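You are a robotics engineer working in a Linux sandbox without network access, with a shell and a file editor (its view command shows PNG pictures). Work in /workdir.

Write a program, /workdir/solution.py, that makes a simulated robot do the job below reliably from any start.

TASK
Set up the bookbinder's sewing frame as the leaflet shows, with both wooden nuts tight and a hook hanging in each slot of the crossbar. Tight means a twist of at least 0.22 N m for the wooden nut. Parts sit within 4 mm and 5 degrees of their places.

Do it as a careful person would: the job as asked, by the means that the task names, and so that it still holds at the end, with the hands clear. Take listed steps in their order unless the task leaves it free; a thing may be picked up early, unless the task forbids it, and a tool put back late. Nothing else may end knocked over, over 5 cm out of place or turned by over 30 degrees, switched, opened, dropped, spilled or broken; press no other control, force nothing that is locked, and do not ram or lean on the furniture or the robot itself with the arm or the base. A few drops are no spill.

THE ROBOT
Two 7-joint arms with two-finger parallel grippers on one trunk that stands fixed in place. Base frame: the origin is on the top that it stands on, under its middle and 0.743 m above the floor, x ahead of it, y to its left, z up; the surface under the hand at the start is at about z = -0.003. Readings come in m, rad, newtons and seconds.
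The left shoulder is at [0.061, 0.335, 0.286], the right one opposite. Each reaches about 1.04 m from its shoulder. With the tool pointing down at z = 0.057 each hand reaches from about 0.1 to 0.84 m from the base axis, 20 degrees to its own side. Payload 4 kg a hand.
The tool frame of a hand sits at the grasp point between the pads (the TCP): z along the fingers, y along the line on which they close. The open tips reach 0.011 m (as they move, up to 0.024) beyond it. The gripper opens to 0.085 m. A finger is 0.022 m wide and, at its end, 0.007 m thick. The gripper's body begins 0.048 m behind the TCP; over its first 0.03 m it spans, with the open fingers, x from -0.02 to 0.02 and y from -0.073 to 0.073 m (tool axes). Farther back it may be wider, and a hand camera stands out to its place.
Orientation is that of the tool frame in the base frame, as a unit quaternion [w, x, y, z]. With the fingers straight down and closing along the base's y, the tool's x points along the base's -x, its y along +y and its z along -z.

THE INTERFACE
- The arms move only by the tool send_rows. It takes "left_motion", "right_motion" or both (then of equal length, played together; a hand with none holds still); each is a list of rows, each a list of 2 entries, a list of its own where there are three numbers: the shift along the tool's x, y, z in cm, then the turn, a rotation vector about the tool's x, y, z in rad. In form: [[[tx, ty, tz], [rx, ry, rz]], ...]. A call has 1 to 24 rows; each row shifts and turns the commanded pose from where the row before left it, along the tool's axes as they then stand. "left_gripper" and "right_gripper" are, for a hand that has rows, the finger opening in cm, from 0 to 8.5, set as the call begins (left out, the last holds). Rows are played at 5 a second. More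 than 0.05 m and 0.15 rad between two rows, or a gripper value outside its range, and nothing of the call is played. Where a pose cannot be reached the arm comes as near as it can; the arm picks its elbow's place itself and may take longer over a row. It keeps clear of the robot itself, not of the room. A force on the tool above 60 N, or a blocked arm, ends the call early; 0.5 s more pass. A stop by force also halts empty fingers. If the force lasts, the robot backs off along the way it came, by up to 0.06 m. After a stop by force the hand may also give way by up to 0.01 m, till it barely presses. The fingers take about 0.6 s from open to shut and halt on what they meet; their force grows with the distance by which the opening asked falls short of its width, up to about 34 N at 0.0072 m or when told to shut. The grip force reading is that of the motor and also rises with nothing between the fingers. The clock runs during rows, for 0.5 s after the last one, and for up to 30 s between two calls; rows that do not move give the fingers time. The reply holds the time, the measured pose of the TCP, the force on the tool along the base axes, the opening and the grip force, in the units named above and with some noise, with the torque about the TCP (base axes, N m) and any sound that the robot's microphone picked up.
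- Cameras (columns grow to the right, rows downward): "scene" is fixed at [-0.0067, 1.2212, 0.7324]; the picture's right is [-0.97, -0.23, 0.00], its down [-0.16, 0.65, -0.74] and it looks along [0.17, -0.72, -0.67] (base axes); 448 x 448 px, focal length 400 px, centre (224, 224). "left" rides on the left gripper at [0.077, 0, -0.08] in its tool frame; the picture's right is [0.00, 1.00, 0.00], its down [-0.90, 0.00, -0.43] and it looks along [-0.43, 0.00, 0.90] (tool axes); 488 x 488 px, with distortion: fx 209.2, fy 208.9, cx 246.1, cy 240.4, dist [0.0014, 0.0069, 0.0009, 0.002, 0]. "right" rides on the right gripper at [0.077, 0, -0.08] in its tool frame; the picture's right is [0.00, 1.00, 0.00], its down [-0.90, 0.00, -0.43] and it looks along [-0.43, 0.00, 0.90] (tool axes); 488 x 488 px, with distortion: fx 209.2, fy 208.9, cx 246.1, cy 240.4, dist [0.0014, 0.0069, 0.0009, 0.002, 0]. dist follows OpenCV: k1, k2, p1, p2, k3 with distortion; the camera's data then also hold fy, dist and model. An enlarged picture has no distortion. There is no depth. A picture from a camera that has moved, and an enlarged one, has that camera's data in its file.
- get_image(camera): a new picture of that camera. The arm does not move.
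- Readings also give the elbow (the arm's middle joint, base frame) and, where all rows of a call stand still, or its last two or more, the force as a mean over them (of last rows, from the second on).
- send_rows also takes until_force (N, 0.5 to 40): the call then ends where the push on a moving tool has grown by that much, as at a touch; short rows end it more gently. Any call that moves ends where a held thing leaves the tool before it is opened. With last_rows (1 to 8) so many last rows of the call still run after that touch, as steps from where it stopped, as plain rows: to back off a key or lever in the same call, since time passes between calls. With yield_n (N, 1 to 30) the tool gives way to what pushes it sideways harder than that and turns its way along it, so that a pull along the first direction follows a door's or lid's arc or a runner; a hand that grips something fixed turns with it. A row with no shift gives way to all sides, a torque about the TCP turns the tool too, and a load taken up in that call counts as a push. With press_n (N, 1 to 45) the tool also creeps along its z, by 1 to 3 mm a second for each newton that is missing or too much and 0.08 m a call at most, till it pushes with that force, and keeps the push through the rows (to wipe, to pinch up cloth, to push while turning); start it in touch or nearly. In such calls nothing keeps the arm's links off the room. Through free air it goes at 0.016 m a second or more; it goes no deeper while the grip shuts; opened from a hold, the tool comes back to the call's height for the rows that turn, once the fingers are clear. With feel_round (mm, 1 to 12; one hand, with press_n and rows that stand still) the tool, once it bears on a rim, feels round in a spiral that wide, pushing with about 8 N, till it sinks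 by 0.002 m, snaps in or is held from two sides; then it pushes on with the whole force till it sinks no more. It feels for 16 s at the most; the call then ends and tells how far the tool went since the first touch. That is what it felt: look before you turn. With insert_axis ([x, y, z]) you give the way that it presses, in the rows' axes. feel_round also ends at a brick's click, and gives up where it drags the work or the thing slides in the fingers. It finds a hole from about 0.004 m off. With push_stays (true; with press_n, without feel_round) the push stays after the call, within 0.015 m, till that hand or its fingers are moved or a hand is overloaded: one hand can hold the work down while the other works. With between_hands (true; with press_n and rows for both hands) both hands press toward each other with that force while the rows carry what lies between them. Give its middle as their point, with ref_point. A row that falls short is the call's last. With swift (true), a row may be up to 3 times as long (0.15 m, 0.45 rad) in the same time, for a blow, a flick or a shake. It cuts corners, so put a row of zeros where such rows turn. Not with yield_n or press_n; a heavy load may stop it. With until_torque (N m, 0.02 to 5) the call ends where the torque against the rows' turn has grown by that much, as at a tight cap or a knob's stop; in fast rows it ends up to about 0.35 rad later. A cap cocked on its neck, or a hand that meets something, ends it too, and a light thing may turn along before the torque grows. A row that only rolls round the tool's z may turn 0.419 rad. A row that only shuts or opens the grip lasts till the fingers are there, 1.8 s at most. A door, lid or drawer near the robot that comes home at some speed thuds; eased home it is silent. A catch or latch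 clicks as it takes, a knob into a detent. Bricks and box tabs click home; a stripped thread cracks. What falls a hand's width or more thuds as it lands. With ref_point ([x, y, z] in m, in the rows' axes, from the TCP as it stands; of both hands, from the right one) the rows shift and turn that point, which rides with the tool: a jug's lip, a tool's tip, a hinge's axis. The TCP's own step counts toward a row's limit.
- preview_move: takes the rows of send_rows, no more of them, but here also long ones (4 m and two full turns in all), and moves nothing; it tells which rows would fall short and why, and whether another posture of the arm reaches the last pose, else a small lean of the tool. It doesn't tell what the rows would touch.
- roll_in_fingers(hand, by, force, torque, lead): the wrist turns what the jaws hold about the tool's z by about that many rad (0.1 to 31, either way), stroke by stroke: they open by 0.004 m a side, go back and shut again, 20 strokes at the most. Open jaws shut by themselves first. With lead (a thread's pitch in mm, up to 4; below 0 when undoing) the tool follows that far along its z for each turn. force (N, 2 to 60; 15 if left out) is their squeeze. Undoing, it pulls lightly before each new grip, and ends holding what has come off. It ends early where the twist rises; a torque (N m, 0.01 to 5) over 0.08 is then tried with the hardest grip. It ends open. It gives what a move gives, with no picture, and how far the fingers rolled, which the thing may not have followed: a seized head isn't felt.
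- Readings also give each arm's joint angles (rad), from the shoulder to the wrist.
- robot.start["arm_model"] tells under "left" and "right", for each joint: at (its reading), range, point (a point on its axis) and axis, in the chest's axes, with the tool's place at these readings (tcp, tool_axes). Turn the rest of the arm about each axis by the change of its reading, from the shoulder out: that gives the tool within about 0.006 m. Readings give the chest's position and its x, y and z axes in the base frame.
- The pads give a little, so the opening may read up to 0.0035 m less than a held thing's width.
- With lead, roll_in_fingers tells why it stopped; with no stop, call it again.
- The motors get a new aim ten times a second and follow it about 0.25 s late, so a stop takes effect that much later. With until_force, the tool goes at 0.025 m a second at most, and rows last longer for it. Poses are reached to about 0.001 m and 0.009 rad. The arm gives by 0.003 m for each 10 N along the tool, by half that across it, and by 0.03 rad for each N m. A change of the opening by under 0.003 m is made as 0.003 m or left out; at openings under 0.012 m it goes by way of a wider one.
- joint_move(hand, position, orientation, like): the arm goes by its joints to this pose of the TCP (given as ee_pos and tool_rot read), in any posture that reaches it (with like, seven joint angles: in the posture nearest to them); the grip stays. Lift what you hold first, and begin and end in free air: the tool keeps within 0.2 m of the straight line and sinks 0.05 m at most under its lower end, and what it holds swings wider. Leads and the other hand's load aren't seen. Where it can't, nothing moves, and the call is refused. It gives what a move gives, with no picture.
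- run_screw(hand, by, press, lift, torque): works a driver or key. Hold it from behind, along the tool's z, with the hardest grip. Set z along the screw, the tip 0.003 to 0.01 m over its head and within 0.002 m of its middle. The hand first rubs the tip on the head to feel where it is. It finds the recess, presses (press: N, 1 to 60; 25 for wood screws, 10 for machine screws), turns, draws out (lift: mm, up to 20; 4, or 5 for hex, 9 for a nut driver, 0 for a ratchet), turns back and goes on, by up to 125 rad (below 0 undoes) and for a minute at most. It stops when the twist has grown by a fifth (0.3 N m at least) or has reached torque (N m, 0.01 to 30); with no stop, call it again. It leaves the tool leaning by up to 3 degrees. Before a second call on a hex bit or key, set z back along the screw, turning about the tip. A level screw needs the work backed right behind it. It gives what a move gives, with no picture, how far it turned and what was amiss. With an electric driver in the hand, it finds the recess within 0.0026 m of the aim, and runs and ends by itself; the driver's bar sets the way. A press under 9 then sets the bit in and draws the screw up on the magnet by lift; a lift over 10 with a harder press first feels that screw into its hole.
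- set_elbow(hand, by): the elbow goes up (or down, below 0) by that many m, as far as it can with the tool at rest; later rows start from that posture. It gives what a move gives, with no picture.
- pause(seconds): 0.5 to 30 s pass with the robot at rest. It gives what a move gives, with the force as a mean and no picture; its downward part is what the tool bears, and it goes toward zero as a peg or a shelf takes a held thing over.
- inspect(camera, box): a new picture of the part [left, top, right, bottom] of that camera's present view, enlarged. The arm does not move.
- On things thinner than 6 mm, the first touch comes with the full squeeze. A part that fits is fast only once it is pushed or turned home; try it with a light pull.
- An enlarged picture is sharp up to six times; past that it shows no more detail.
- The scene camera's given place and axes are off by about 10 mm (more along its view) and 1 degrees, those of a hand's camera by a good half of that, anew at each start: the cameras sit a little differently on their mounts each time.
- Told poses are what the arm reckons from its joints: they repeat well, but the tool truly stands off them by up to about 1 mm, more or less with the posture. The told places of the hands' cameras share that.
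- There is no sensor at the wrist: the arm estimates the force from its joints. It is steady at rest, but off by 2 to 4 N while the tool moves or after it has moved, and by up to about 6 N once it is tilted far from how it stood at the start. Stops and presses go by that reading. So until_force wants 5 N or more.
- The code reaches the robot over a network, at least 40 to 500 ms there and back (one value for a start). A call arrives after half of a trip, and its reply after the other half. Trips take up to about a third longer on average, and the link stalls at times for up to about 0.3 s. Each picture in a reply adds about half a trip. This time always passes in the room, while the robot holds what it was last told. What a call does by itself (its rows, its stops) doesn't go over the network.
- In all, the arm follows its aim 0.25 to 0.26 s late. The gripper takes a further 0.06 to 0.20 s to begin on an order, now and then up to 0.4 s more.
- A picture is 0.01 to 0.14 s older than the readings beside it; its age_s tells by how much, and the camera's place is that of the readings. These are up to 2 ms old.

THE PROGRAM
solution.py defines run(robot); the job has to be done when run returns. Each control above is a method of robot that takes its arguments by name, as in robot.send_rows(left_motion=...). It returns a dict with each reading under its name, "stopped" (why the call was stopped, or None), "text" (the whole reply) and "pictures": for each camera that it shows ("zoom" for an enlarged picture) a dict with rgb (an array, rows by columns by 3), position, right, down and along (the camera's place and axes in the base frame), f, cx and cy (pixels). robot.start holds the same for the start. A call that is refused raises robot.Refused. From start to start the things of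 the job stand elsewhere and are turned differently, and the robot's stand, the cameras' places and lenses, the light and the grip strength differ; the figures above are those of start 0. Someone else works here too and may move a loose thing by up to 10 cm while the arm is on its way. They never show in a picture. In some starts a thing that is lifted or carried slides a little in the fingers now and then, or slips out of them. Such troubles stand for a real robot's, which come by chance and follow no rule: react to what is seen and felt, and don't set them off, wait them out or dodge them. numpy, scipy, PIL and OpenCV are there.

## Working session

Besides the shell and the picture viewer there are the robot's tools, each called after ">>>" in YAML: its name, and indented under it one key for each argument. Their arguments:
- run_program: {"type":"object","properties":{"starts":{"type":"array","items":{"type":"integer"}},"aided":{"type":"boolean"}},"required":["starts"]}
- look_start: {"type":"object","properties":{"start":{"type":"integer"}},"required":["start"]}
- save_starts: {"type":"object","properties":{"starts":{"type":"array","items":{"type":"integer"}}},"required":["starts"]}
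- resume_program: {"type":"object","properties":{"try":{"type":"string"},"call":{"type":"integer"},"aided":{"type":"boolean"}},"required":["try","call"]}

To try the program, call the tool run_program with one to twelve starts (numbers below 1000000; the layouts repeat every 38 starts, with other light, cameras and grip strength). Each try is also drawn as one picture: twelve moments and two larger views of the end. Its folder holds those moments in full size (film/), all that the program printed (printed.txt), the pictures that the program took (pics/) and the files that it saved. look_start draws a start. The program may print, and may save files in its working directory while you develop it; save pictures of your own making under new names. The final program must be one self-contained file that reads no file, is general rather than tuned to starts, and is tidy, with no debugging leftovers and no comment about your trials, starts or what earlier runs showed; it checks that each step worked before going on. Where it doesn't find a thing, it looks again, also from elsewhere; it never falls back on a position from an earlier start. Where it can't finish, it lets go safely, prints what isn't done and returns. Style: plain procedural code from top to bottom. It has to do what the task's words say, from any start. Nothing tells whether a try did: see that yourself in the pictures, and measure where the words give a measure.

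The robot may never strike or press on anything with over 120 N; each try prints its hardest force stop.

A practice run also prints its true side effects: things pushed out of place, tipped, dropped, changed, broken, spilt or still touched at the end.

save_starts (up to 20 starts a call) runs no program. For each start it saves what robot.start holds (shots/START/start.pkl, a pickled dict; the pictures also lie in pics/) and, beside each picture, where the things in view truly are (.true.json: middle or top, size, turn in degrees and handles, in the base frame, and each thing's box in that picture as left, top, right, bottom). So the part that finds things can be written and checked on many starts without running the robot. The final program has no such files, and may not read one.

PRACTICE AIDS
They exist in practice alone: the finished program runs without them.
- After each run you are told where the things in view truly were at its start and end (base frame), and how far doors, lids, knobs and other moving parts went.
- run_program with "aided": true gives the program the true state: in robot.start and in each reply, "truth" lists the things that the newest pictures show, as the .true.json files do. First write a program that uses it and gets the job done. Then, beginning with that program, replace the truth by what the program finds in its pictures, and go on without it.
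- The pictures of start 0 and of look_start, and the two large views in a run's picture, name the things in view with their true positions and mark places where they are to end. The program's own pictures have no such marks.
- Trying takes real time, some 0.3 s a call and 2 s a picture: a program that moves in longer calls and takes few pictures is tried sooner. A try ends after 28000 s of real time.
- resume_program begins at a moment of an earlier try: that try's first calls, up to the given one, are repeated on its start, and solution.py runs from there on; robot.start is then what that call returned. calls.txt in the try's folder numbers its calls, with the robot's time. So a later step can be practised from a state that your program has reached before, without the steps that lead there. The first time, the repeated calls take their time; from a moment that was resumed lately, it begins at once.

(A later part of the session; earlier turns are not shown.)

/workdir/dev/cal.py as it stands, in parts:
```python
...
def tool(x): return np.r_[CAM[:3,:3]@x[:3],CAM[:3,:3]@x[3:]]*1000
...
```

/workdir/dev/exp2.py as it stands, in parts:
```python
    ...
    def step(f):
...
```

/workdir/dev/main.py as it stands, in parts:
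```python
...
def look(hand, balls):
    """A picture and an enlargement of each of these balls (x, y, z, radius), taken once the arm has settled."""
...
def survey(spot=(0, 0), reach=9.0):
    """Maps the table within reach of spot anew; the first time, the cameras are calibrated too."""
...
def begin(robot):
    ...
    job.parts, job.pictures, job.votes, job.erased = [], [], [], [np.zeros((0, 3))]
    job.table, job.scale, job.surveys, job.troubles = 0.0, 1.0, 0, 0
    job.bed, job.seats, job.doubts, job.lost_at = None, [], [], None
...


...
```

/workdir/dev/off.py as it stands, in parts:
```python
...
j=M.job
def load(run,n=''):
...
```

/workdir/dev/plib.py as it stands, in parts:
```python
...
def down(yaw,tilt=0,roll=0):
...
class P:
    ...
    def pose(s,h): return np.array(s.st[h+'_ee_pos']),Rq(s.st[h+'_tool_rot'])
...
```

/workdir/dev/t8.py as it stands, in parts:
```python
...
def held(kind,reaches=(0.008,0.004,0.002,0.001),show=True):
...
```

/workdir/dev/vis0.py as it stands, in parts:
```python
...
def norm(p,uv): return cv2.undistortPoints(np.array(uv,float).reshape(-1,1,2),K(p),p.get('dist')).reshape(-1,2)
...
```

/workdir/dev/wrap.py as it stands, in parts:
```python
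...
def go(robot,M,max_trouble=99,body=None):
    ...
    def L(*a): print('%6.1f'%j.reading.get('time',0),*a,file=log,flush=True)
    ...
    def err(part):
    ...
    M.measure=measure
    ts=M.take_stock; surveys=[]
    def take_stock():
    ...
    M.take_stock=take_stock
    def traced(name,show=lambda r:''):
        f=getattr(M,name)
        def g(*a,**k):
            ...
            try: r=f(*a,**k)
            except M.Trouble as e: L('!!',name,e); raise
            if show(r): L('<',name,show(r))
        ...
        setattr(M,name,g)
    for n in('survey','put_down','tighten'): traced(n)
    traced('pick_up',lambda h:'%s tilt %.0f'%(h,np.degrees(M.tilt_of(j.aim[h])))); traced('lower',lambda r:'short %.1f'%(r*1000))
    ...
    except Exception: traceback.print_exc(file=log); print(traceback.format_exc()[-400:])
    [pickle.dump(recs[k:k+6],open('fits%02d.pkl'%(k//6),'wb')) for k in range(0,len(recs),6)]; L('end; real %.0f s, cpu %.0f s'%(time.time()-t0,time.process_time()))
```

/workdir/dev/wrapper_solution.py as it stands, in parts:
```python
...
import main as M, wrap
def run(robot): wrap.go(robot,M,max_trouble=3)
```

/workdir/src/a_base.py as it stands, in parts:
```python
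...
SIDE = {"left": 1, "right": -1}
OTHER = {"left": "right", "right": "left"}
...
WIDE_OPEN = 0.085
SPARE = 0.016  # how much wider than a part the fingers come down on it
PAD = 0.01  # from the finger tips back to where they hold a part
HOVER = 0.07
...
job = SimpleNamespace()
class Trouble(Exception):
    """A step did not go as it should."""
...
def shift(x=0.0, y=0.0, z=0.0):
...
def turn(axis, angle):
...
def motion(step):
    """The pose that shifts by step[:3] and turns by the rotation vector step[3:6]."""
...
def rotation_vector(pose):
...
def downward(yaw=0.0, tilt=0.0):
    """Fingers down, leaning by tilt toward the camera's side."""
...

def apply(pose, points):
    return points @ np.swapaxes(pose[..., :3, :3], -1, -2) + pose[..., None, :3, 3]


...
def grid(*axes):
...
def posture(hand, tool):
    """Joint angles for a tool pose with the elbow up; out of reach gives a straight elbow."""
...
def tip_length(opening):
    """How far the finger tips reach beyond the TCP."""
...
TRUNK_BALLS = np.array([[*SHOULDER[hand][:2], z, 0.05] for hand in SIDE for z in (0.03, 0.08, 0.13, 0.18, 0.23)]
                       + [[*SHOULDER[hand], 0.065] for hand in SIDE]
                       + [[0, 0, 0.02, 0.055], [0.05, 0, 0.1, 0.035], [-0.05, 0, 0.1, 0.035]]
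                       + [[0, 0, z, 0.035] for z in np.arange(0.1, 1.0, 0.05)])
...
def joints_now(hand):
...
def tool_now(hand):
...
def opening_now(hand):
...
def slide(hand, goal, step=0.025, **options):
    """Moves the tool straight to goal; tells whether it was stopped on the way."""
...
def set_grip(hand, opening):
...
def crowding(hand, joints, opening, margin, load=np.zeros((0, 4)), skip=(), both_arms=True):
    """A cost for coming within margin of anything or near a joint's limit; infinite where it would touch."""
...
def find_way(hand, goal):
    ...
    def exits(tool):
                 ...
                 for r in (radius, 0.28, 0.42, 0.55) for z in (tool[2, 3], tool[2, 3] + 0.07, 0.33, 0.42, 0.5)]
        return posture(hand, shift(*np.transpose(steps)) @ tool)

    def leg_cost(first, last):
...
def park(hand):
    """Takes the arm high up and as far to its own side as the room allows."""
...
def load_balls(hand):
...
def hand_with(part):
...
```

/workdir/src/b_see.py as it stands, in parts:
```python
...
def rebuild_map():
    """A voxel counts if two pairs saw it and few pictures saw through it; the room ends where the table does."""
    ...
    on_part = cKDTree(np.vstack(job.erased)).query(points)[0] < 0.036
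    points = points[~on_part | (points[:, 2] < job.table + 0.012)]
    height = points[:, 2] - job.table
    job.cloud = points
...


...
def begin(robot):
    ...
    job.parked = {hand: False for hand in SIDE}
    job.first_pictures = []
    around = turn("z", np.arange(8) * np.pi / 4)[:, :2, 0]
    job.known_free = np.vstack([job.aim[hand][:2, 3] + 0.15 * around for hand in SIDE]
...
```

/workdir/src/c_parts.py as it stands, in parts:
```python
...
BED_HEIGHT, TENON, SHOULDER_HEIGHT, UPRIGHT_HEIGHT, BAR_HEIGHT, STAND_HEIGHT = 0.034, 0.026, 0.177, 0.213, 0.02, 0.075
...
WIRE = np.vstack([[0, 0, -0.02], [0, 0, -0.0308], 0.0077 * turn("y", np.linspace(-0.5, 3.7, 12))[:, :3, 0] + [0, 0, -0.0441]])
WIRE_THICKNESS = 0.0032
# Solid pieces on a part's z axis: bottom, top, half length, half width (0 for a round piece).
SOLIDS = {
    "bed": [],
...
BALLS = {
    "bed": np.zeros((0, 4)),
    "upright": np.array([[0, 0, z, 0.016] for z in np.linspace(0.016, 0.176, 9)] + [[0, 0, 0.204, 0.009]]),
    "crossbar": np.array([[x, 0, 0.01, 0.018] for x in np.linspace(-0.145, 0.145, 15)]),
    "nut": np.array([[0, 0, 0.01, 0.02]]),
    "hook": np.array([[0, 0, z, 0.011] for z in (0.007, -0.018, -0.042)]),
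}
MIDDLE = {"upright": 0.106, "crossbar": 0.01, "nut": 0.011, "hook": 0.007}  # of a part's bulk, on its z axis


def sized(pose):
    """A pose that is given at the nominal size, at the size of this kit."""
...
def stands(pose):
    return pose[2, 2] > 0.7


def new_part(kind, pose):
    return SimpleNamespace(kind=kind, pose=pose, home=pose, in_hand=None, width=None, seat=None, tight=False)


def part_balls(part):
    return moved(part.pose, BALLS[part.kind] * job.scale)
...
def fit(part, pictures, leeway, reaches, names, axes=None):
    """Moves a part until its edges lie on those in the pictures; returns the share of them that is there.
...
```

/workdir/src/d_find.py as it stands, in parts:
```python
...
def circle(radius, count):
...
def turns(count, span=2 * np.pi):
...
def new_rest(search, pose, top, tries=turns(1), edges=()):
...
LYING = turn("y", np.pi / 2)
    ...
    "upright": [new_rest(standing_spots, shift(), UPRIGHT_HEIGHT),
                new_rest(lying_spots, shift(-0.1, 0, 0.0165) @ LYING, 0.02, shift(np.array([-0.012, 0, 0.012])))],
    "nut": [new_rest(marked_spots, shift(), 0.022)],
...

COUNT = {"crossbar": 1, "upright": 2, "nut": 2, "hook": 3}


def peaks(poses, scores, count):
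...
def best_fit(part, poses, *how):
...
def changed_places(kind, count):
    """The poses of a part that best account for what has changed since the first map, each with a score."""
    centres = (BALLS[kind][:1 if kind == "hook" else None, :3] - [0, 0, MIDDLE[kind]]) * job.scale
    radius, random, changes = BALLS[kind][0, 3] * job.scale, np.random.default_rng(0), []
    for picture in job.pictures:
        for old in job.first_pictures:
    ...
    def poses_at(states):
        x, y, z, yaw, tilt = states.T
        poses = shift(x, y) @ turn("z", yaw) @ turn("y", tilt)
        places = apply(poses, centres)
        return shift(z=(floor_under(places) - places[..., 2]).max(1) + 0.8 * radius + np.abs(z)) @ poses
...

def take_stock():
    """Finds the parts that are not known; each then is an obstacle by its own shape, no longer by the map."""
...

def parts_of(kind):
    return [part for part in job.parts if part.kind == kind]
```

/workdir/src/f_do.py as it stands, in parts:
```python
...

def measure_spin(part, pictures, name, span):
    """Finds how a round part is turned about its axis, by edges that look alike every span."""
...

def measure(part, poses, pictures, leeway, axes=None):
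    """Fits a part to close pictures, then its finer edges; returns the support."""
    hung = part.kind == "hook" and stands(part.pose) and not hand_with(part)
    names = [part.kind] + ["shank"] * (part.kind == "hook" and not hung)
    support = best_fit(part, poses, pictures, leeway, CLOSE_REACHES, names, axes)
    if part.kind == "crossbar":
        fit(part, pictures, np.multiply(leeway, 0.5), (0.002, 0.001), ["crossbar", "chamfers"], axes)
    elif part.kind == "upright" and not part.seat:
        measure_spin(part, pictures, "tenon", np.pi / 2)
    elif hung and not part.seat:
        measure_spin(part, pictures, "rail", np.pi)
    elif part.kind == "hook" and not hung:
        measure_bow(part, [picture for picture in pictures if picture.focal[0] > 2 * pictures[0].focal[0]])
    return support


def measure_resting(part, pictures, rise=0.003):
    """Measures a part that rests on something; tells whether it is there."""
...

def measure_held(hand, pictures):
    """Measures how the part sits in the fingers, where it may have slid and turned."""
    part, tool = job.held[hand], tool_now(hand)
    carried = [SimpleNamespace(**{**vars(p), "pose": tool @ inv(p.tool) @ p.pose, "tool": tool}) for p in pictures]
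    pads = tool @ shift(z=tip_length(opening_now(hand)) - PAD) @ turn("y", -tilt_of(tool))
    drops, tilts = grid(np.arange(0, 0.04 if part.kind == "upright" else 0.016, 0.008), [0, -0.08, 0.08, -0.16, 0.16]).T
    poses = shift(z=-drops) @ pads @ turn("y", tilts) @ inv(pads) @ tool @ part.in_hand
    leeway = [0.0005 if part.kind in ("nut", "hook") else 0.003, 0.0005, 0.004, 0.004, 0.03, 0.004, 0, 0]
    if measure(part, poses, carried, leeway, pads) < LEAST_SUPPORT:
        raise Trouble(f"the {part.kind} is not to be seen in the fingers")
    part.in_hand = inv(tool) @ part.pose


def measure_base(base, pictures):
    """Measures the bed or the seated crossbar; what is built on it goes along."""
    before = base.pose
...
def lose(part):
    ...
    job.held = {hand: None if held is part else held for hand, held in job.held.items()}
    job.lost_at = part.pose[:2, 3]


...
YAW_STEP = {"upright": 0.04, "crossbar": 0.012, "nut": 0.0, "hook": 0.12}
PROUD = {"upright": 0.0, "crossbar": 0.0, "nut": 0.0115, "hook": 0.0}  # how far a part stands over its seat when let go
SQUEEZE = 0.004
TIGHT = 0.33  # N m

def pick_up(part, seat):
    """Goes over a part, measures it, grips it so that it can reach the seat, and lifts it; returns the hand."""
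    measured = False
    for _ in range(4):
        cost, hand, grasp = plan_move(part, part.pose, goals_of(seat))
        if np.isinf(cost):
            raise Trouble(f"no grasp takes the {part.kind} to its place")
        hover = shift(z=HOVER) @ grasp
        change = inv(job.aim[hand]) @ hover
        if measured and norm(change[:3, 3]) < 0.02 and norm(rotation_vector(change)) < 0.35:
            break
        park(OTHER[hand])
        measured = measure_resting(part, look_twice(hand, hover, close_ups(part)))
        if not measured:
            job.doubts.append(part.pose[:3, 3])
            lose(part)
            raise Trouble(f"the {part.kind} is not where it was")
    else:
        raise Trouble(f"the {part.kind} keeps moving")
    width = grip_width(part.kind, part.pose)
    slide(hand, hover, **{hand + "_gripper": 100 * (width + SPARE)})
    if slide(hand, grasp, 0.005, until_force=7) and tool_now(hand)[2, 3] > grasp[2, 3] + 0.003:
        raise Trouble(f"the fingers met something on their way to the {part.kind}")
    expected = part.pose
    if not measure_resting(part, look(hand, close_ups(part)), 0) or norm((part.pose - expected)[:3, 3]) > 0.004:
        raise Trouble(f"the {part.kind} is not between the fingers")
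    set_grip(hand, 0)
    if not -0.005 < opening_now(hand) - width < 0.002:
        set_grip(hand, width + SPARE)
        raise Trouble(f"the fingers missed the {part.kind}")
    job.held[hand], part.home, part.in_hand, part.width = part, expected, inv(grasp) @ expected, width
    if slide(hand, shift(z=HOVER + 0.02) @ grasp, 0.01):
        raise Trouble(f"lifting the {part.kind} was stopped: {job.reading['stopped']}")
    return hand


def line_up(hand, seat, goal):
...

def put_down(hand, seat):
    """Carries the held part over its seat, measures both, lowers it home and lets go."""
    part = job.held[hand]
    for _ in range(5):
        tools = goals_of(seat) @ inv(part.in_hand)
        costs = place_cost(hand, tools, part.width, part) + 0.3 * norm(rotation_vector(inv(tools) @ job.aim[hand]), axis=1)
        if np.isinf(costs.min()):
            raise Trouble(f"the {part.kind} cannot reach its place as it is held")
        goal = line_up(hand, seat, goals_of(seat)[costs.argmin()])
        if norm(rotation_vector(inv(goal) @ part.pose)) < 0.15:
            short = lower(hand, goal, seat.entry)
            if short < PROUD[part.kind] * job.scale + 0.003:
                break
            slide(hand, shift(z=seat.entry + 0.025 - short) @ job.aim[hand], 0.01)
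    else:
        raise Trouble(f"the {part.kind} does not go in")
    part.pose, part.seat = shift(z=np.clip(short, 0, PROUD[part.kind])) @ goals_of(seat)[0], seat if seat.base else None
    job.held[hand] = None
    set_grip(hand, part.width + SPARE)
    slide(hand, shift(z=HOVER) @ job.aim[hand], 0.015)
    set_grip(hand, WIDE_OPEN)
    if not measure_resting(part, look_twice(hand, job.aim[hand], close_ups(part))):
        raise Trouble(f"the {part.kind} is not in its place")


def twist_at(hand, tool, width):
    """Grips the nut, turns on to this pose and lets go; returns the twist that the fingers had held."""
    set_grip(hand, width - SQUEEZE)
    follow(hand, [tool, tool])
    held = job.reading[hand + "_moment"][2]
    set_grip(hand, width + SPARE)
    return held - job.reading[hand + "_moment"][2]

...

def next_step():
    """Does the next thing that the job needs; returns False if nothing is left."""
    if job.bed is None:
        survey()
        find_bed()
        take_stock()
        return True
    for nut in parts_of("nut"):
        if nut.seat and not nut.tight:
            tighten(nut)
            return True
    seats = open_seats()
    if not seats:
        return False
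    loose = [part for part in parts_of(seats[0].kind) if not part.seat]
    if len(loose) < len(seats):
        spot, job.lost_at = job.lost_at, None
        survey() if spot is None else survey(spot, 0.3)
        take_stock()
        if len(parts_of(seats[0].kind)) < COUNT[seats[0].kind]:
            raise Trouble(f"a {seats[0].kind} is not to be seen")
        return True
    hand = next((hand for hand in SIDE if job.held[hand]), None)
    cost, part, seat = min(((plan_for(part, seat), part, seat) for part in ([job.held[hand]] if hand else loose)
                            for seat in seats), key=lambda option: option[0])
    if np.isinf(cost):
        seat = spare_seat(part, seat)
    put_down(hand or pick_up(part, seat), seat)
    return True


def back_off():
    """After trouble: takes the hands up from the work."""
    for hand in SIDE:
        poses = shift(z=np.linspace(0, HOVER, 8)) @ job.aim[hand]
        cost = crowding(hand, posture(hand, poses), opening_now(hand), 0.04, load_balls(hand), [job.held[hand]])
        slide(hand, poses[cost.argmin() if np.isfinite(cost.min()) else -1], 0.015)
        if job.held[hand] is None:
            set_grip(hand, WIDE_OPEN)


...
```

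```bash
cd /workdir && cp -r src src_bak1 && python - <<'EOF'
import re
def sub(f,a,b,n=1):
    s=open('src/'+f).read(); assert s.count(a)==n,(f,a,s.count(a)); open('src/'+f,'w').write(s.replace(a,b))

# ---- a_base
sub('a_base.py','''        return posture(hand, shift(*np.transpose(steps)) @ tool)
''','''        return posture(hand, shift(*np.transpose(steps + [-0.12 * tool[:3, 2]])) @ tool)
''')
# ---- b_see
sub('b_see.py','''    points = points[~on_part | (points[:, 2] < job.table + 0.012)]
''','''    rails = [apply(hook.pose, RAIL * job.scale) for hook in parts_of("hook") if stands(hook.pose) and not hook.seat]
    points = np.vstack([points[~on_part | (points[:, 2] < job.table + 0.012)], *rails])
''')
sub('b_see.py','''    job.first_pictures = []
''','''    job.first_pictures, job.first_places = [], None
''')
# ---- c_parts
sub('c_parts.py','''[[x, 0, 0.01, 0.018] for x''','''[[x, 0, 0.005, 0.018] for x''')
sub('c_parts.py','''WIRE_THICKNESS = 0.0032
''','''WIRE_THICKNESS = 0.0032
RAIL = grid(np.linspace(-0.03, 0.03, 7), [-0.01, 0, 0.01], [-0.008])  # the stand's rail under a hook
''')
sub('c_parts.py','''# of a part's bulk, on its z axis
''','''# of a part's bulk, on its z axis
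RADIUS = {"upright": 0.0165, "nut": 0.0198, "hook": 0.0095}
''')
sub('c_parts.py','''    return pose[2, 2] > 0.7
''','''    return pose[..., 2, 2] > 0.7


def lies(pose):
    return abs(pose[2, 2]) <= 0.7
''')
sub('c_parts.py','''pose=pose, home=pose, in_hand=None, width=None, seat=None, tight=False)''','''pose=pose, in_hand=None, width=None, seat=None, tight=False, tried=[], setbacks=0)''')
# ---- d_find
sub('d_find.py','''new_rest(lying_spots, shift(-0.1, 0, 0.0165) @ LYING''','''new_rest(lying_spots, shift(-0.1, 0, RADIUS["upright"]) @ LYING''')
sub('d_find.py','''    centres = (BALLS[kind][:1 if kind == "hook" else None, :3] - [0, 0, MIDDLE[kind]]) * job.scale
    radius, random, changes = BALLS[kind][0, 3] * job.scale, np.random.default_rng(0), []
''','''    centres, radius = SPINE.get(kind, np.zeros((1, 3))) * job.scale, BALLS[kind][0, 3] * job.scale
    random, changes = np.random.default_rng(0), []
''')
sub('d_find.py','''COUNT = {"crossbar": 1, "upright": 2, "nut": 2, "hook": 3}
''','''COUNT = {"crossbar": 1, "upright": 2, "nut": 2, "hook": 3}
SPINE = {"crossbar": grid(np.linspace(-0.145, 0.145, 15), [0], [0]), "upright": grid([0], [0], np.linspace(-0.09, 0.094, 10))}
''')
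s=open('src/d_find.py').read()
s=s[:s.index('def take_stock')]+'''def parts_of(kind):
    return [part for part in job.parts if part.kind == kind]


def is_wanted(part):
    """Tells whether a part of this kind is missing and nothing known is in this one's place."""
    known = cKDTree(np.vstack([TRUNK_BALLS, *map(part_balls, job.parts)])[:, :3])
    return len(parts_of(part.kind)) < COUNT[part.kind] and np.quantile(known.query(part_balls(part)[:, :3])[0], 0.15) > 0.018


def add_part(part):
    """From now on the part is an obstacle by its own shape, no longer by the map."""
    job.parts.append(part)
    job.erased.append(part_balls(part)[:, :3])
    rebuild_map()


def take_stock():
    """Finds the parts in the first map."""
    for kind, count in COUNT.items():
        for merit, part in candidates(kind, count + 5):
            if merit > 0.75 and is_wanted(part):
                add_part(part)
    job.first_places = np.vstack([np.zeros((0, 4)), *map(part_balls, job.parts)])


def tumbles(kind, pose):
    """The poses in which a part may have come to rest about here."""
    middle = shift(z=MIDDLE[kind] * job.scale)
    if kind == "crossbar":
        x, y, yaw = grid(np.linspace(-0.03, 0.03, 5), [-0.012, 0, 0.012], [-0.06, 0.06]).T
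        return pose @ shift(x, y) @ turn("z", yaw)
    if kind == "upright":
        ends, slides = grid([0] if stands(pose) else [0, np.pi], np.linspace(-0.024, 0.024, 5)).T
        return pose @ middle @ turn("y", ends) @ shift(z=slides) @ inv(middle)
    attitudes = [turns(count) @ turn("y", tilt) for tilt, count in ((0, 1), (0.8, 12), (1.5, 20), (2.3, 8), (np.pi, 1))]
    return shift(*(pose @ middle)[:3, 3]) @ np.vstack(attitudes) @ inv(middle)


def suspects(kind):
    """What may be a missing part, each with the poses that it may have; likeliest first."""
    changes = changed_places(kind, 4)
    found = [(0.4 + 2 * score, new_part(kind, pose), tumbles(kind, pose)) for pose, score in changes]
    for merit, part in candidates(kind, COUNT[kind] + 5):
        merit += max([score for pose, score in changes if norm((pose - part.pose)[:3, 3]) < 0.03], default=0)
        found.append((merit, part, part.pose[None] if stands(part.pose) else tumbles(kind, part.pose)))
    doubts = [sum(norm(part.pose[:3, 3] - spot) < 0.02 for spot in job.doubts) for _, part, _ in found]
    return [found[k][1:] for k in np.argsort(0.3 * np.array(doubts) - [entry[0] for entry in found])]
'''
open('src/d_find.py','w').write(s)
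EOF
cat > src/e_plan.py <<'EOF'


# ---------------------------------------------------------------- planning a move

WIDTH = {"crossbar": 0.034, "nut": 0.04, "hook": 0.02}
ENTRY = {"upright": TENON, "crossbar": UPRIGHT_HEIGHT - SHOULDER_HEIGHT, "nut": 0.0155, "hook": 0.052}
PROUD = {"upright": 0.0, "crossbar": 0.0, "nut": 0.0115, "hook": 0.005}  # how far over its seat a part may be let go
SYMMETRY = {"upright": 4, "crossbar": 2, "nut": 32, "hook": 1}
HELD_AT = {"upright": 0.135, "nut": 0.016, "hook": 0.012}  # where on its axis a lying part is gripped
# The best tilt of the hand at a seat, and the greatest at which its camera sees the part go in.
TILTS = {"upright": (-0.45, -0.1), "crossbar": (0.0, 0.8), "nut": (0.0, 0.93), "hook": (0.0, 0.2)}
KNOB_FLATS = (np.arange(16) + 0.5) * np.pi / 8
TURN_STEP = 0.13


def tilt_of(tools):
    return np.arctan2(tools[..., 2, 0], -tools[..., 2, 2])


def grip_width(kind, pose):
    return job.scale * WIDTH.get(kind, 0.014 if stands(pose) else 0.024)


def tool_over(place, width, yaw, tilt):
    """The tool pose that holds something of this width with the finger tips just clear of the place under it."""
    height = 0.003 + PAD * np.cos(tilt) + 0.011 * np.abs(np.sin(tilt))
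    return shift(*place[:2], place[2] + height) @ downward(yaw, tilt) @ shift(z=PAD - tip_length(width))


def grasps(kind, pose):
    """Tool poses that take a part as it rests, and a cost for each."""
    axis, yaws, places, below = pose[:3, 0], [0, np.pi], [(0, 0, 0)], 0.0
    if kind == "crossbar":
        places = [(x, 0, 0) for x in (0, -0.03, 0.03, -0.06, 0.06)]
    elif lies(pose):
        axis, places, below = pose[:3, 2], [(0, 0, HELD_AT[kind])], RADIUS[kind]
    elif kind == "hook":
        yaws = KNOB_FLATS
    else:
        yaws = np.arange(16) * np.pi / 8
        places = [(0, 0, SHOULDER_HEIGHT if kind == "upright" else 0 if stands(pose) else 0.022)]
    yaws, tilts = grid(yaws, np.arange(-6, 7) * 0.15).T
    bow_cost = 4 * np.cos(yaws) ** 8 + np.sin(yaws) ** 8 if kind == "hook" else 0 * yaws  # it shows best at an angle
    tools = [tool_over(place - [0, 0, below * job.scale], grip_width(kind, pose), np.arctan2(axis[1], axis[0]) + yaws, tilts)
             for place in apply(pose, np.array(places) * job.scale)]
    return np.vstack(tools), np.hstack([30 * abs(x) + bow_cost for x, _, _ in places])


def drawn_back(tools, kind, pose, by=HOVER):
    """Grasps drawn back from a part: straight up from a standing upright or a hanging hook, else along the fingers."""
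    return shift(z=by) @ tools if kind in ("upright", "hook") and stands(pose) else tools @ shift(z=-by)


def reach_cost(hand, hovers, tools, width, part):
    """What it costs to go from hovers to these tool poses with the fingers open."""
    joints = posture(hand, np.stack([hovers, tools]))
    cost = crowding(hand, joints, width + SPARE, 0.04, skip=[part], both_arms=False).sum(0)
    return np.where(np.abs(joints[0] - joints[1]).max(-1) < 1.0, cost, np.inf)


def place_cost(hand, tools, width, part, seat):
    cost, tilts = np.full(tools.shape[:-2], np.inf), tilt_of(tools)
    best, most = TILTS[part.kind] if stands(seat.pose) else (0.0, 0.93)
    fair = (tilts > -0.93) & (tilts < most) & (np.abs(tools[..., 2, 1]) < 0.11)
    hovers = shift(z=HOVER + seat.entry) @ tools[fair]
    cost[fair] = reach_cost(hand, hovers, tools[fair], width, part) + 3 * np.abs(tilts[fair] - best)
    return cost


def plan_move(part, pose, seat):
    """The cheapest way to take a part from pose to a seat: its cost, the hand and the grasp."""
    picks, costs = grasps(part.kind, pose)
    width, options = grip_width(part.kind, pose), []
    for tried in part.tried:
        costs = costs + 2 * np.exp(-norm(picks - tried, axis=(1, 2)) ** 2)
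    for hand in SIDE:
        hovers = drawn_back(picks, part.kind, pose)
        effort = 0.1 * np.minimum(norm(posture(hand, hovers) - joints_now(hand), axis=-1), 3)
        total = costs + effort + reach_cost(hand, hovers, picks, width, part)
        fair = np.isfinite(total)
        holds = inv(pose) @ picks[fair]
        total[fair] += place_cost(hand, goals_of(seat)[:, None] @ holds, width, part, seat).min(0)
        if part.kind == "hook" and stands(pose):  # which way its bow opens shows only once it is lifted
            total[fair] += np.minimum(place_cost(hand, goals_of(seat)[0] @ turn("z", np.pi) @ holds, width, part, seat), 50)
        options.append((total.min(), hand, picks[total.argmin()]))
    return min(options, key=lambda option: option[0])


def goals_of(seat):
    """The poses in which a part fills this seat."""
    return (np.eye(4) if seat.base is None else seat.base.pose) @ seat.pose @ turns(seat.symmetry)


def new_seat(kind, base, pose):
    """A place for a part, relative to the part that it is built on; without one, a spare place on the table."""
    if base is None:
        return SimpleNamespace(kind=kind, base=None, pose=pose, symmetry=32 if lies(pose) else 1, entry=0.01, proud=0.01)
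    return SimpleNamespace(kind=kind, base=base, pose=pose, symmetry=SYMMETRY[kind], entry=ENTRY[kind] * job.scale,
                           proud=PROUD[kind] * job.scale)


def plan_for(part, seat):
    """The cost of taking a part to a seat, from where it rests or as it is held."""
    if hand_with(part):
        return place_cost(hand_with(part), goals_of(seat) @ inv(part.in_hand), part.width, part, seat).min()
    return plan_move(part, part.pose, seat)[0]


def spare_seats(part):
    """Free places on the table where the part can be set down."""
    random, rests = np.random.default_rng(job.troubles), [shift()] * (part.kind != "hook")
    if part.kind != "crossbar":
        rests.append(sized(shift(-MIDDLE[part.kind], 0, RADIUS[part.kind]) @ LYING))
    spots = shift(*random.choice(job.ground.data, 3000).T, job.table) @ turn("z", random.uniform(0, 2 * np.pi, 3000))
    poses = spots @ random.choice(rests, 3000)
    centres = apply(poses, BALLS[part.kind][:, :3] * job.scale)[..., :2]
    things = np.vstack([TRUNK_BALLS] + [part_balls(other) for other in job.parts if other is not part])
    free = ((cKDTree(np.vstack([things[:, :2], job.obstacles.data[:, :2]])).query(centres)[0].min(1) > 0.06)
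            & (job.ground.query(centres[:, :, None] + circle(0.05, 6))[0].max((1, 2)) < 0.015))
    return [new_seat(part.kind, None, pose) for pose in poses[free][:120]]


def spare_seat(part, seat):
    """A place on the table where the part can be set down to be gripped in a way that reaches the seat."""
    spares = spare_seats(part)
    costs = [plan_for(part, spare) + plan_move(part, spare.pose, seat)[0] for spare in spares]
    if np.isinf(min(costs, default=np.inf)):
        raise Trouble(f"no grasp takes the {part.kind} to its place")
    return spares[np.argmin(costs)]


def plan_turning(nut):
    """The hand and the tool poses, TURN_STEP apart, of a long and free stroke that tightens the nut."""
    place, width, options = goals_of(nut.seat)[0, :3, 3], grip_width("nut", nut.pose), []
    for hand in SIDE:
        for tilt in np.arange(-4, 5) * 0.15:
            yaws = np.arange(0, -12, -TURN_STEP)
            tools = tool_over(place, width, yaws, tilt + 0 * yaws)
            jumps = np.abs(np.diff(posture(hand, tools), axis=0)).max(-1) > 0.4
            costs = np.where(jumps, np.inf, reach_cost(hand, shift(z=HOVER) @ tools[:-1], tools[:-1], width, nut))
            for count in (40, 32, 24, 16, 8):
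                worst = np.lib.stride_tricks.sliding_window_view(costs, count).max(1)
                options.append((worst.min() + 10 * abs(tilt) + 60 / count, hand, tools[worst.argmin():][:count]))
    cost, hand, stroke = min(options, key=lambda option: option[0])
    if np.isinf(cost):
        raise Trouble("no hand can turn the nut")
    return hand, stroke
EOF
cat dev/t4.py; cat dev/lg.sh dev/stats.py dev/v.py dev/par.sh
```

```text
from off import *
for r in RUNS[int(sys.argv[1])::2]:
    T=load(r); s,tab=tscale(T); t=time.time()
    sup=M.find_bed() if len(sys.argv)>2 else (setattr(j,'scale',s),setattr(j,'table',tab),setattr(j,'bed',M.new_part('bed',np.eye(4))),0)[-1]; q=truepose('bed',[t for t in T if t['name']==NAME['bed']][0],s)
    out=['bed %.2f'%sup+' [%.0f %.0f %.0f]'%tuple((j.bed.pose-q)[:3,3]*1000)+' s%.3f tab %.1f (%.0fs)'%(j.scale/s,(j.table-tab)*1000,time.time()-t)]
    M.rebuild_map()
    for kind,n in (('crossbar',1),('nut',2),('hook',3),('upright',2)):
        t=time.time(); tr=[truepose(kind,t,s) for t in T if t['name']==NAME[kind]]; o=[]; seen=[]
        for m,p in M.candidates(kind,n+4):
            c=M.part_balls(p)[:,:3]
            if any(np.linalg.norm(c[:,None]-d,axis=-1).min()<.02 for d in seen): continue
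            seen.append(c); q=min(tr,key=lambda q:np.linalg.norm(p.pose[:3,3]-q[:3,3])); e=(p.pose-q)[:3,3]*1000
            o.append('%.2f'%m+('L' if not M.stands(p.pose) else '')+('[%.0f %.0f %.0f]'%tuple(e) if np.linalg.norm(e)<25 else '(%.2f %.2f)'%tuple(p.pose[:2,3])))
        if kind=='crossbar': M.register(M.candidates(kind,2)[0][1])
        out.append(kind+' '+' '.join(o[:n+2])+' (%.0fs)'%(time.time()-t))
    print(r[4:],'\n   '.join([' | '.join(out[:3]),' | '.join(out[3:])]),flush=True)
#!/bin/bash
# lg.sh run from to [all]
awk -v a=$2 -v b=$3 '$1>=a && $1<=b' /workdir/runs/$1/log.txt | { [ -n "$4" ] && cat || grep -v "send_"; } | sed -E "s/ moved \[[^]]*\]//; s/stopped in row ([0-9]+) \([a-z ]*\)/stop \1/; s/; the commanded pose.*//; s/([0-9]\.[0-9]{4})[0-9]+/\1/g; s/  +/ /g" | cut -c1-170
"""stats.py pattern : fit errors by tag and kind, from the logs"""
import sys,glob,re,numpy as np
np.set_printoptions(precision=2,suppress=True,linewidth=200,legacy='1.25')
D={}
for f in sorted(glob.glob('/workdir/runs/'+sys.argv[1]+'/log.txt')):
    kind=None
    for l in open(f):
        m=re.search(r'(rest|held|base) (\w+) sup ([\d.]+).* at \[([^]]*)\] err \[([^]]*)\] yaw (\S+) tilt ([\d.]+)/(\d+)',l)
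        if m:
            e=np.array(m[5].split(),float); z=float(m[4].split()[2]); kind=m[2] if m[1]!='base' else kind
            if np.abs(e).max()<9: D.setdefault((m[2],m[1]+('*' if m[1]=='rest' and z>150 else '')),[]).append((float(m[3]),np.hypot(*e[:2]),e[2],abs(float(m[6])),abs(float(m[7])-float(m[8]))))
        m=re.search(r'short (\S+)',l)
        if m: D.setdefault((kind,'short'),[]).append(float(m[1]))
for k,v in sorted(D.items()):
    v=np.array(v)
    if k[1]=='short': print(k,np.sort(v).round(1).tolist() if len(v)<16 else np.percentile(v,[0,5,25,50,75,90,95,100]).round(1)); continue
    print('%-9s%-6s n%3d sup %.2f min %.2f | xy %.1f max %.1f | z %.1f [%.1f %.1f] | yaw %.1f max %.1f | tilt %.1f max %.1f'%(*k,len(v),v[:,0].mean(),v[:,0].min(),v[:,1].mean(),v[:,1].max(),v[:,2].mean(),v[:,2].min(),v[:,2].max(),np.median(v[:,3]),v[:,3].max(),np.median(v[:,4]),v[:,4].max()))
"""v.py run tag:kind:index[:pic,pic] ... : overlays of recorded fits"""
from off import *
R=recs(sys.argv[1]); ims=[]
for a in sys.argv[2:]:
    a=a.split(':'); r=[r for r in R if r['tag']==a[0] and r['kind']==a[1]][int(a[2])]; part,pics=setup(r); part.pose=r['after']
    names=[part.kind]+{'upright':['tenon'],'hook':['shank','bow']}.get(part.kind,[])
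    ims+=[draw(pics[int(k)],part,names,1) for k in (a[3].split(',') if len(a)>3 else range(len(pics)))]
mont(ims,'/tmp/a.png',min(4,len(ims)))
#!/bin/bash
export OMP_NUM_THREADS=1 OPENBLAS_NUM_THREADS=1; f=$1; shift; python $f 0 "$@" > /tmp/o0 2>&1 & sleep 1.5; python $f 1 "$@" > /tmp/o1 2>&1; wait; cat /tmp/o0 /tmp/o1
```

```bash
cd /workdir && python - <<'EOF'
def sub(f,a,b,n=1):
    s=open('src/'+f).read(); assert s.count(a)==n,(f,a,s.count(a)); open('src/'+f,'w').write(s.replace(a,b))
def fn(f,name,new):
    s=open('src/'+f).read(); i=s.index('def '+name+'('); k=s.find('\n\n\n',i); k=len(s)-1 if k<0 else k
    open('src/'+f,'w').write(s[:i]+new.strip('\n')+s[k:] if new else s[:i]+s[k+3:])
open('dev/ed.py','w').write('''def sub(f,a,b,n=1):
    s=open('/workdir/src/'+f).read(); assert s.count(a)==n,(f,a,s.count(a)); open('/workdir/src/'+f,'w').write(s.replace(a,b))
def fn(f,name,new):
    s=open('/workdir/src/'+f).read(); i=s.index('def '+name+'('); k=s.find('\\n\\n\\n',i); k=len(s)-1 if k<0 else k
    open('/workdir/src/'+f,'w').write(s[:i]+new.strip('\\n')+s[k:] if new else s[:i]+s[k+3:])
''')
sub('d_find.py','''turn("z", yaw) @ turn("y", tilt)
        places''','''turn("z", yaw) @ turn("y", tilt * (kind in SPINE))
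        places''')
F='f_do.py'
fn(F,'tumbles','')
fn(F,'measure_spin','''
def look_at(part, balls):
    """Pictures of balls from a free place over a part, which is another one after each trouble."""
    tools, costs = grasps(part.kind, part.pose)
    costs, options = costs + 2 * np.abs(tilt_of(tools)) + np.random.default_rng(job.troubles).random(len(costs)), []
    for hand in SIDE:
        for distance in (0.09, 0.13, 0.19):
            views = drawn_back(tools, part.kind, part.pose, distance)
            total = costs + 20 * distance + crowding(hand, posture(hand, views), WIDE_OPEN, 0.06, both_arms=False)
            options.append((total.min() + 0.5 * job.parked[hand], hand, views[total.argmin()]))
    _, hand, view = min(options, key=lambda option: option[0])
    park(OTHER[hand])
    return look_twice(hand, view, balls)


def measure_spin(part, pictures, name, span):
    """Finds how a round part is turned about its axis, by edges that look alike every span."""
    place, poses = part.pose[:3, 3], part.pose @ turn("z", -span / 2) @ turns(round(span / 0.26), span)
    best_fit(part, poses, pictures, [0.0007, 0.0007, 0, 0, 0, 0, 0.12, 0], (0.003, 0.002, 0.001, 0.0005), [name])
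    part.pose[:3, 3] = place
''')
fn(F,'measure','''
def measure(part, poses, pictures, leeway, axes=None):
    """Fits a part to close pictures, then its finer edges; returns the support."""
    hung = part.kind == "hook" and all(map(stands, poses)) and not hand_with(part)
    names = [part.kind] + ["shank"] * (part.kind == "hook" and not hung)
    support = best_fit(part, poses, pictures, leeway, CLOSE_REACHES, names, axes)
    if part.kind == "crossbar":
        fit(part, pictures, np.multiply(leeway, 0.5), (0.002, 0.001), ["crossbar", "chamfers"], axes)
    elif part.kind == "upright" and not part.seat:
        measure_spin(part, pictures, "tenon", np.pi / 2)
    elif hung and not part.seat:
        measure_spin(part, pictures, "rail", np.pi)
    elif part.kind == "hook" and not hung:
        measure_bow(part, [picture for picture in pictures if picture.focal[0] > 1.4 * pictures[0].focal[0]])
    return support
''')
fn(F,'measure_resting','''
def measure_resting(part, pictures, poses=None, rise=0.003):
    """Measures a part that rests on something, starting from each of poses if any; tells whether it is there."""
    before = part.pose
    poses = [before] if poses is None else poses
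    lean = 0.12 if len(poses) > 1 else 0.04 * (abs(before[2, 2]) < 0.9999)
    leeway = [0.005, 0.005, rise, lean * (part.kind != "crossbar"), lean, 0.02 if part.seat else 0.1, 0, 0]
    if measure(part, poses, pictures, leeway, shift(*middle_of(part)) @ turn("z", heading(before[:3, 0]))) < LEAST_SUPPORT:
        part.pose = before
        return False
    slant = np.cross(part.pose[:3, 2], [0, 0, np.sign(part.pose[2, 2])])
    if norm(slant) < (0.03 if part.kind == "crossbar" else 0.12):
        part.pose = motion([*middle_of(part), *slant]) @ shift(*-middle_of(part)) @ part.pose
    return True
''')
fn(F,'measure_held','''
def measure_held(hand, pictures):
    """Measures how the part sits in the fingers, where it may have slid and turned; tells whether it was seen."""
    part, tool = job.held[hand], tool_now(hand)
    carried = [SimpleNamespace(**{**vars(p), "pose": tool @ inv(p.tool) @ p.pose, "tool": tool}) for p in pictures]
    pads = tool @ shift(z=tip_length(opening_now(hand)) - PAD) @ turn("y", -tilt_of(tool))
    drops, tilts = grid(np.arange(0, 0.04 if part.kind == "upright" else 0.016, 0.008), [0, -0.08, 0.08, -0.16, 0.16]).T
    poses = shift(z=-drops) @ pads @ turn("y", tilts) @ inv(pads) @ tool @ part.in_hand
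    leeway = [0.0005 if part.kind in ("nut", "hook") else 0.003, 0.0005, 0.004, 0.004, 0.03, 0.004, 0, 0]
    seen = measure(part, poses, carried, leeway, pads) >= LEAST_SUPPORT
    if seen:
        part.in_hand = inv(tool) @ part.pose
    part.pose = tool @ part.in_hand
    return seen
''')
sub(F,'''    job.lost_at = part.pose[:2, 3]
''','''    job.lost_at = middle_of(part)[:2]


def confirm(part, pictures):
    """Checks that a part is where it was put, if need be from elsewhere."""
    if not (measure_resting(part, pictures) or measure_resting(part, look_at(part, close_ups(part)))):
        lose(part)
        raise Trouble(f"the {part.kind} is not where it was put")


def seek(kind):
    """Looks for missing parts, first around where one was lost; each find is checked from close by."""
    spot, job.lost_at = job.lost_at, None
    if spot is None:
        survey()
    else:
        survey(spot, 0.38)
    for part, poses in [(part, poses) for part, poses in suspects(kind) if is_wanted(part)][:3]:
        if is_wanted(part):
            job.doubts.append(part.pose[:3, 3])
            pictures = look_at(part, [[*middle_of(part), 0.12 if kind in SPINE else 0.055]])
            if measure_resting(part, pictures, poses, 0.006) and is_wanted(part):
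                add_part(part)
    if len(parts_of(kind)) < COUNT[kind]:
        raise Trouble(f"a {kind} is not to be seen")
''')
sub(F,'''PROUD = {"upright": 0.0, "crossbar": 0.0, "nut": 0.0115, "hook": 0.0}  # how far a part stands over its seat when let go
''','')
fn(F,'pick_up','''
def pick_up(part, seat):
    """Goes over a part, measures it, grips it so that it can reach the seat, and lifts it; returns the hand."""
    measured = False
    for _ in range(4):
        cost, hand, grasp = plan_move(part, part.pose, seat)
        if np.isinf(cost):
            raise Trouble(f"no grasp takes the {part.kind} to its place")
        hover = drawn_back(grasp, part.kind, part.pose)
        change = inv(job.aim[hand]) @ hover
        if measured and norm(change[:3, 3]) < 0.025 and norm(rotation_vector(change)) < 0.45:
            break
        park(OTHER[hand])
        measured = measure_resting(part, look_twice(hand, hover, close_ups(part)))
        if not measured:
            job.doubts.append(part.pose[:3, 3])
            lose(part)
            raise Trouble(f"the {part.kind} is not where it was")
    else:
        raise Trouble(f"the {part.kind} keeps moving")
    width, expected = grip_width(part.kind, part.pose), part.pose
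    part.tried.append(grasp)
    slide(hand, hover, **{hand + "_gripper": 100 * (width + SPARE)})
    if slide(hand, grasp, 0.005, until_force=7) and tool_now(hand)[2, 3] > grasp[2, 3] + 0.003:
        raise Trouble(f"the fingers met something on their way to the {part.kind}")
    if not measure_resting(part, look(hand, close_ups(part)), rise=0) or norm(((part.pose - expected) @ inv(expected) @ grasp)[:3, 3]) > 0.004:
        raise Trouble(f"the {part.kind} is not between the fingers")
    set_grip(hand, 0)
    if not -0.005 < opening_now(hand) - width < 0.002:
        set_grip(hand, width + SPARE)
        raise Trouble(f"the fingers missed the {part.kind}")
    job.held[hand], part.in_hand, part.width, part.setbacks = part, inv(grasp) @ expected, width, 0
    if slide(hand, shift(z=0.02) @ hover, 0.01):
        raise Trouble(f"lifting the {part.kind} was stopped: {job.reading['stopped']}")
    return hand
''')
sub(F,'''    measure_held(hand, pictures)
    if seat.base:
''','''    if not measure_held(hand, pictures) and seat.base:
        raise Trouble(f"the {part.kind} is not to be seen in the fingers")
    if seat.base:
''')
fn(F,'lower','''
def lower(hand, seat, goal):
    """Lowers the held part toward goal, truing its line on the way; returns how far it stops above goal.

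    Where it meets the rim, it is lifted again and tried a little to each side.
    """
    part, correction = job.held[hand], np.zeros(2)
    tip = np.array([[0, 0, -seat.entry * (part.kind == "hook")]])
    for height in seat.entry + np.array([0.024, 0.016, 0.009, 0.004]):
        slide(hand, shift(*correction, height) @ goal @ inv(part.in_hand), 0.015)
        correction += (apply(goal, tip) - apply(part.pose, tip))[0, :2]
    for x, y, yaw in SEARCH * [0.0015, 0.0015, YAW_STEP[part.kind]]:
        tool = shift(*correction) @ goal @ shift(x, y) @ turn("z", yaw) @ inv(part.in_hand)
        slide(hand, shift(z=height) @ tool, 0.003)
        slide(hand, shift(z=-0.003) @ tool, 0.003, until_force=6.5)
        short = tool_now(hand)[2, 3] - tool[2, 3]
        if short < seat.proud + 0.003:
            slide(hand, shift(z=short + 0.001) @ tool)
            break
        height = min(short, seat.entry) + 0.005
    return short
''')
fn(F,'put_down','''
def put_down(hand, seat):
    """Carries the held part over its seat, measures both, lowers it home and lets go."""
    part = job.held[hand]
    part.setbacks += 1
    for _ in range(4):
        tools = goals_of(seat) @ inv(part.in_hand)
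        costs = place_cost(hand, tools, part.width, part, seat) + 0.3 * norm(rotation_vector(inv(tools) @ job.aim[hand]), axis=1)
        if np.isinf(costs.min()):
            raise Trouble(f"the {part.kind} cannot reach its place as it is held")
        goal = line_up(hand, seat, goals_of(seat)[costs.argmin()])
        if norm(rotation_vector(inv(goal) @ part.pose)) < 0.15:
            short = lower(hand, seat, goal)
            if short < seat.proud + 0.003:
                break
            slide(hand, shift(z=seat.entry + 0.025 - short) @ job.aim[hand], 0.01)
    else:
        raise Trouble(f"the {part.kind} does not go in")
    part.pose, part.seat = shift(z=max(short, 0) * (part.kind == "nut")) @ goal, seat if seat.base else None
    job.held[hand] = None
    set_grip(hand, part.width + SPARE)
    slide(hand, shift(z=HOVER + max(part_balls(part)[:, 2].max() - job.aim[hand][2, 3], 0)) @ job.aim[hand], 0.015)
    set_grip(hand, WIDE_OPEN)
    confirm(part, look_twice(hand, job.aim[hand], close_ups(part)))


def set_aside(hand):
    spares = sorted(spare_seats(job.held[hand]), key=lambda spare: plan_for(job.held[hand], spare))
    if not spares:
        raise Trouble(f"there is no room to set the {job.held[hand].kind} down")
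    put_down(hand, spares[0])
''')
s=open('src/'+F).read()
s=s[:s.index('def next_step')]+'''def next_step():
    """Does the next thing that the job needs; returns False once all is done and checked."""
    if job.bed is None:
        survey()
        find_bed()
        take_stock()
        return True
    for nut in parts_of("nut"):
        if nut.seat and not nut.tight:
            tighten(nut)
            return True
    seats = open_seats()
    if not seats:
        pictures = look_at(parts_of("crossbar")[0], [])
        for part in parts_of("crossbar") + parts_of("nut") + parts_of("hook"):
            confirm(part, pictures)
        return False
    loose = [part for part in parts_of(seats[0].kind) if not part.seat]
    held = [part for part in loose if hand_with(part)]
    if held and held[0].setbacks > 2:
        set_aside(hand_with(held[0]))
    elif not held and len(loose) < len(seats):
        seek(seats[0].kind)
    else:
        cost, part, seat = min(((plan_for(part, seat), part, seat) for part in held or loose for seat in seats),
                               key=lambda option: option[0])
        if np.isinf(cost):
            seat = spare_seat(part, seat)
        put_down(hand_with(part) or pick_up(part, seat), seat)
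    return True


def back_off():
    """After trouble: takes the hands from the work, upward or along the fingers."""
    for hand in SIDE:
        steps = np.linspace(0, HOVER, 8)
        poses = np.vstack([job.aim[hand] @ shift(z=-steps * (job.held[hand] is None)), shift(z=steps) @ job.aim[hand]])
        cost = crowding(hand, posture(hand, poses), opening_now(hand), 0.04, load_balls(hand), [job.held[hand]])
        slide(hand, poses[cost.argmin() if np.isfinite(cost.min()) else -1], 0.015)
        if job.held[hand] is None:
            set_grip(hand, WIDE_OPEN)


def clear_hands():
    for hand in SIDE:
        if job.held[hand]:
            set_aside(hand)
        park(hand)


def persist(step, tries):
    """Repeats a step until it has nothing left to do, backing off after each trouble."""
    for _ in range(tries):
        try:
            if job.troubles:
                back_off()
            while step():
                pass
            return
        except (Trouble, job.robot.Refused) as trouble:
            print("Trouble:", trouble)
            job.troubles += 1


def run(robot):
    begin(robot)
    persist(next_step, 20)
    persist(clear_hands, 3)
    for kind, count in COUNT.items():
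        done = sum(bool(part.seat) and (part.tight or kind != "nut") for part in parts_of(kind))
        if done < count:
            print(f"Not done: {count - done} of {count} {kind}(s) not fitted")
'''
open('src/'+F,'w').write(s)
sub('c_parts.py','''def part_balls(part):''','''def middle_of(part):
    return (part.pose @ shift(z=MIDDLE[part.kind] * job.scale))[:3, 3]


def part_balls(part):''')
sub('a_base.py','''def apply(pose, points):''','''def heading(vector):
    return np.arctan2(vector[1], vector[0])


def apply(pose, points):''')
sub('e_plan.py','np.arctan2(axis[1], axis[0]) + yaws','heading(axis) + yaws')
EOF
grep -n "goals_of(seat)\[0\]\|\.home" src/*.py
```

```text
src/e_plan.py:84:            total[fair] += np.minimum(place_cost(hand, goals_of(seat)[0] @ turn("z", np.pi) @ holds, width, part, seat), 50)
```

```bash
cd /workdir/dev && python - <<'EOF'
from ed import *
F='f_do.py'
sub(F,'''    part.pose, part.seat = shift(z=max(short, 0) * (part.kind == "nut")) @ goal, seat if seat.base else None
    job.held[hand] = None
''','''    job.held[hand], part.pose = None, goal
    if seat.base:
        part.pose, part.seat = shift(z=short * (part.kind == "nut")) @ goals_of(seat)[0], seat
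''')
sub(F,'''    width, expected = grip_width(part.kind, part.pose), part.pose
''','''    width, in_hand, middle = grip_width(part.kind, part.pose), inv(grasp) @ part.pose, middle_of(part)
''')
sub(F,'''norm(((part.pose - expected) @ inv(expected) @ grasp)[:3, 3]) > 0.004''','''norm(middle_of(part) - middle) > 0.004''')
sub(F,'''part, inv(grasp) @ expected, width, 0''','''part, in_hand, width, 0''')
sub(F,'''parts_of("crossbar") + parts_of("nut") + parts_of("hook")''','''parts_of("nut") + parts_of("hook")''')
fn(F,'persist','''
def persist(step, most):
    """Repeats a step until it has nothing left to do, backing off after each trouble."""
    troubled = False
    for _ in range(most):
        try:
            if troubled:
                back_off()
            troubled = False
            if not step():
                return
        except (Trouble, job.robot.Refused) as trouble:
            print("Trouble:", trouble)
            troubled = True
''')
sub(F,'persist(next_step, 20)','persist(next_step, 40)')
sub(F,'np.random.default_rng(job.troubles).random','job.random.random')
sub(F,', which is another one after each trouble.',', not always the same one.')
sub('e_plan.py','''    random, rests = np.random.default_rng(job.troubles), [shift()]''','''    random, rests = job.random, [shift()]''')
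sub('b_see.py','''job.surveys, job.troubles = 0.0, 1.0, 0, 0''','''job.surveys, job.random = 0.0, 1.0, 0, np.random.default_rng(0)''')
s=open('wrap.py').read()
a=s.index('    ts=M.take_stock'); b=s.index('    def traced')
s=s[:a]+'''    ts=M.take_stock; su=M.suspects; surveys=[]
    def snapshot():
        snap=dict(raw=[(p.hand,p.data,p.reading) for p in j.pictures],depths=[p.depth for p in j.pictures],votes=list(j.votes),cloud=j.cloud,mount=dict(j.mount),known_free=j.known_free,reading=j.pictures[-1].reading if j.pictures else None,truth=list(truth['all']),scale=j.scale,table=j.table,parts=[(q.kind,q.pose) for q in j.parts])
        pickle.dump(snap,open('survey%s.pkl'%(len(surveys) or ''),'wb')); surveys.append(1); truth['now']=[]
    def take_stock():
        snapshot(); ts(); L('stock scale %.4f table %.1f'%(j.scale,j.table*1000),'bed',err(j.bed))
        for p in j.parts: L('  found',p.kind,err(p))
    def suspects(kind):
        snapshot(); r=su(kind)
        for p,poses in [e for e in r if M.is_wanted(e[0])][:3]: L('  suspect',len(surveys)-1,kind,len(poses),err(p))
        return r
    M.take_stock=take_stock; M.suspects=suspects
    sv=M.survey
    def survey(*a): truth['all'].clear(); sv(*a)
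    M.survey=survey; states=[]
    def state():
        pickle.dump({k:v for k,v in vars(j).items() if k not in('robot','pictures','first_pictures','reading')}|dict(reading={k:v for k,v in j.reading.items() if k!='pictures'}),open('state%d.pkl'%len(states),'wb')); states.append(1); return len(states)-1
'''+s[b:]
s=s.replace("L('!!',name,e); raise","L('!!',name,e,'state',state()); raise").replace("for n in('survey','put_down','tighten')","for n in('survey','put_down','tighten','seek','set_aside','spare_seat','look_at')")
s=s.replace("    [pickle.dump(recs","    state(); [pickle.dump(recs")
open('wrap.py','w').write(s)
EOF
sed -i "s/\['shank','bow'\]/['shank']/" v.py d5.py
cat >> off.py <<'EOF'
def state(run,n):
    vars(j).update(pickle.load(open(f'/workdir/runs/{run}/state{n}.pkl','rb'))); j.pictures=[]
EOF
python build.py && python -m pyflakes main.py 2>&1 | head; ls ../runs/022_start9 | head -30; ls ../runs/022_start9/film | head -20; cp wrapper_solution.py ../solution.py; sed -i 's/max_trouble=3/max_trouble=6/' ../solution.py
```

```text
python3.13: No module named pyflakes
calls.txt
film
film.png
fits00.pkl
fits01.pkl
fits02.pkl
fits03.pkl
fits04.pkl
fits05.pkl
fits06.pkl
fits07.pkl
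log.txt
pics
printed.txt
solution.py
survey.pkl
00_0s.png
01_36s.png
02_89s.png
03_115s.png
04_200s.png
05_282s.png
06_397s.png
07_566s.png
08_776s.png
09_909s.png
10_1066s.png
11_1182s.png
```

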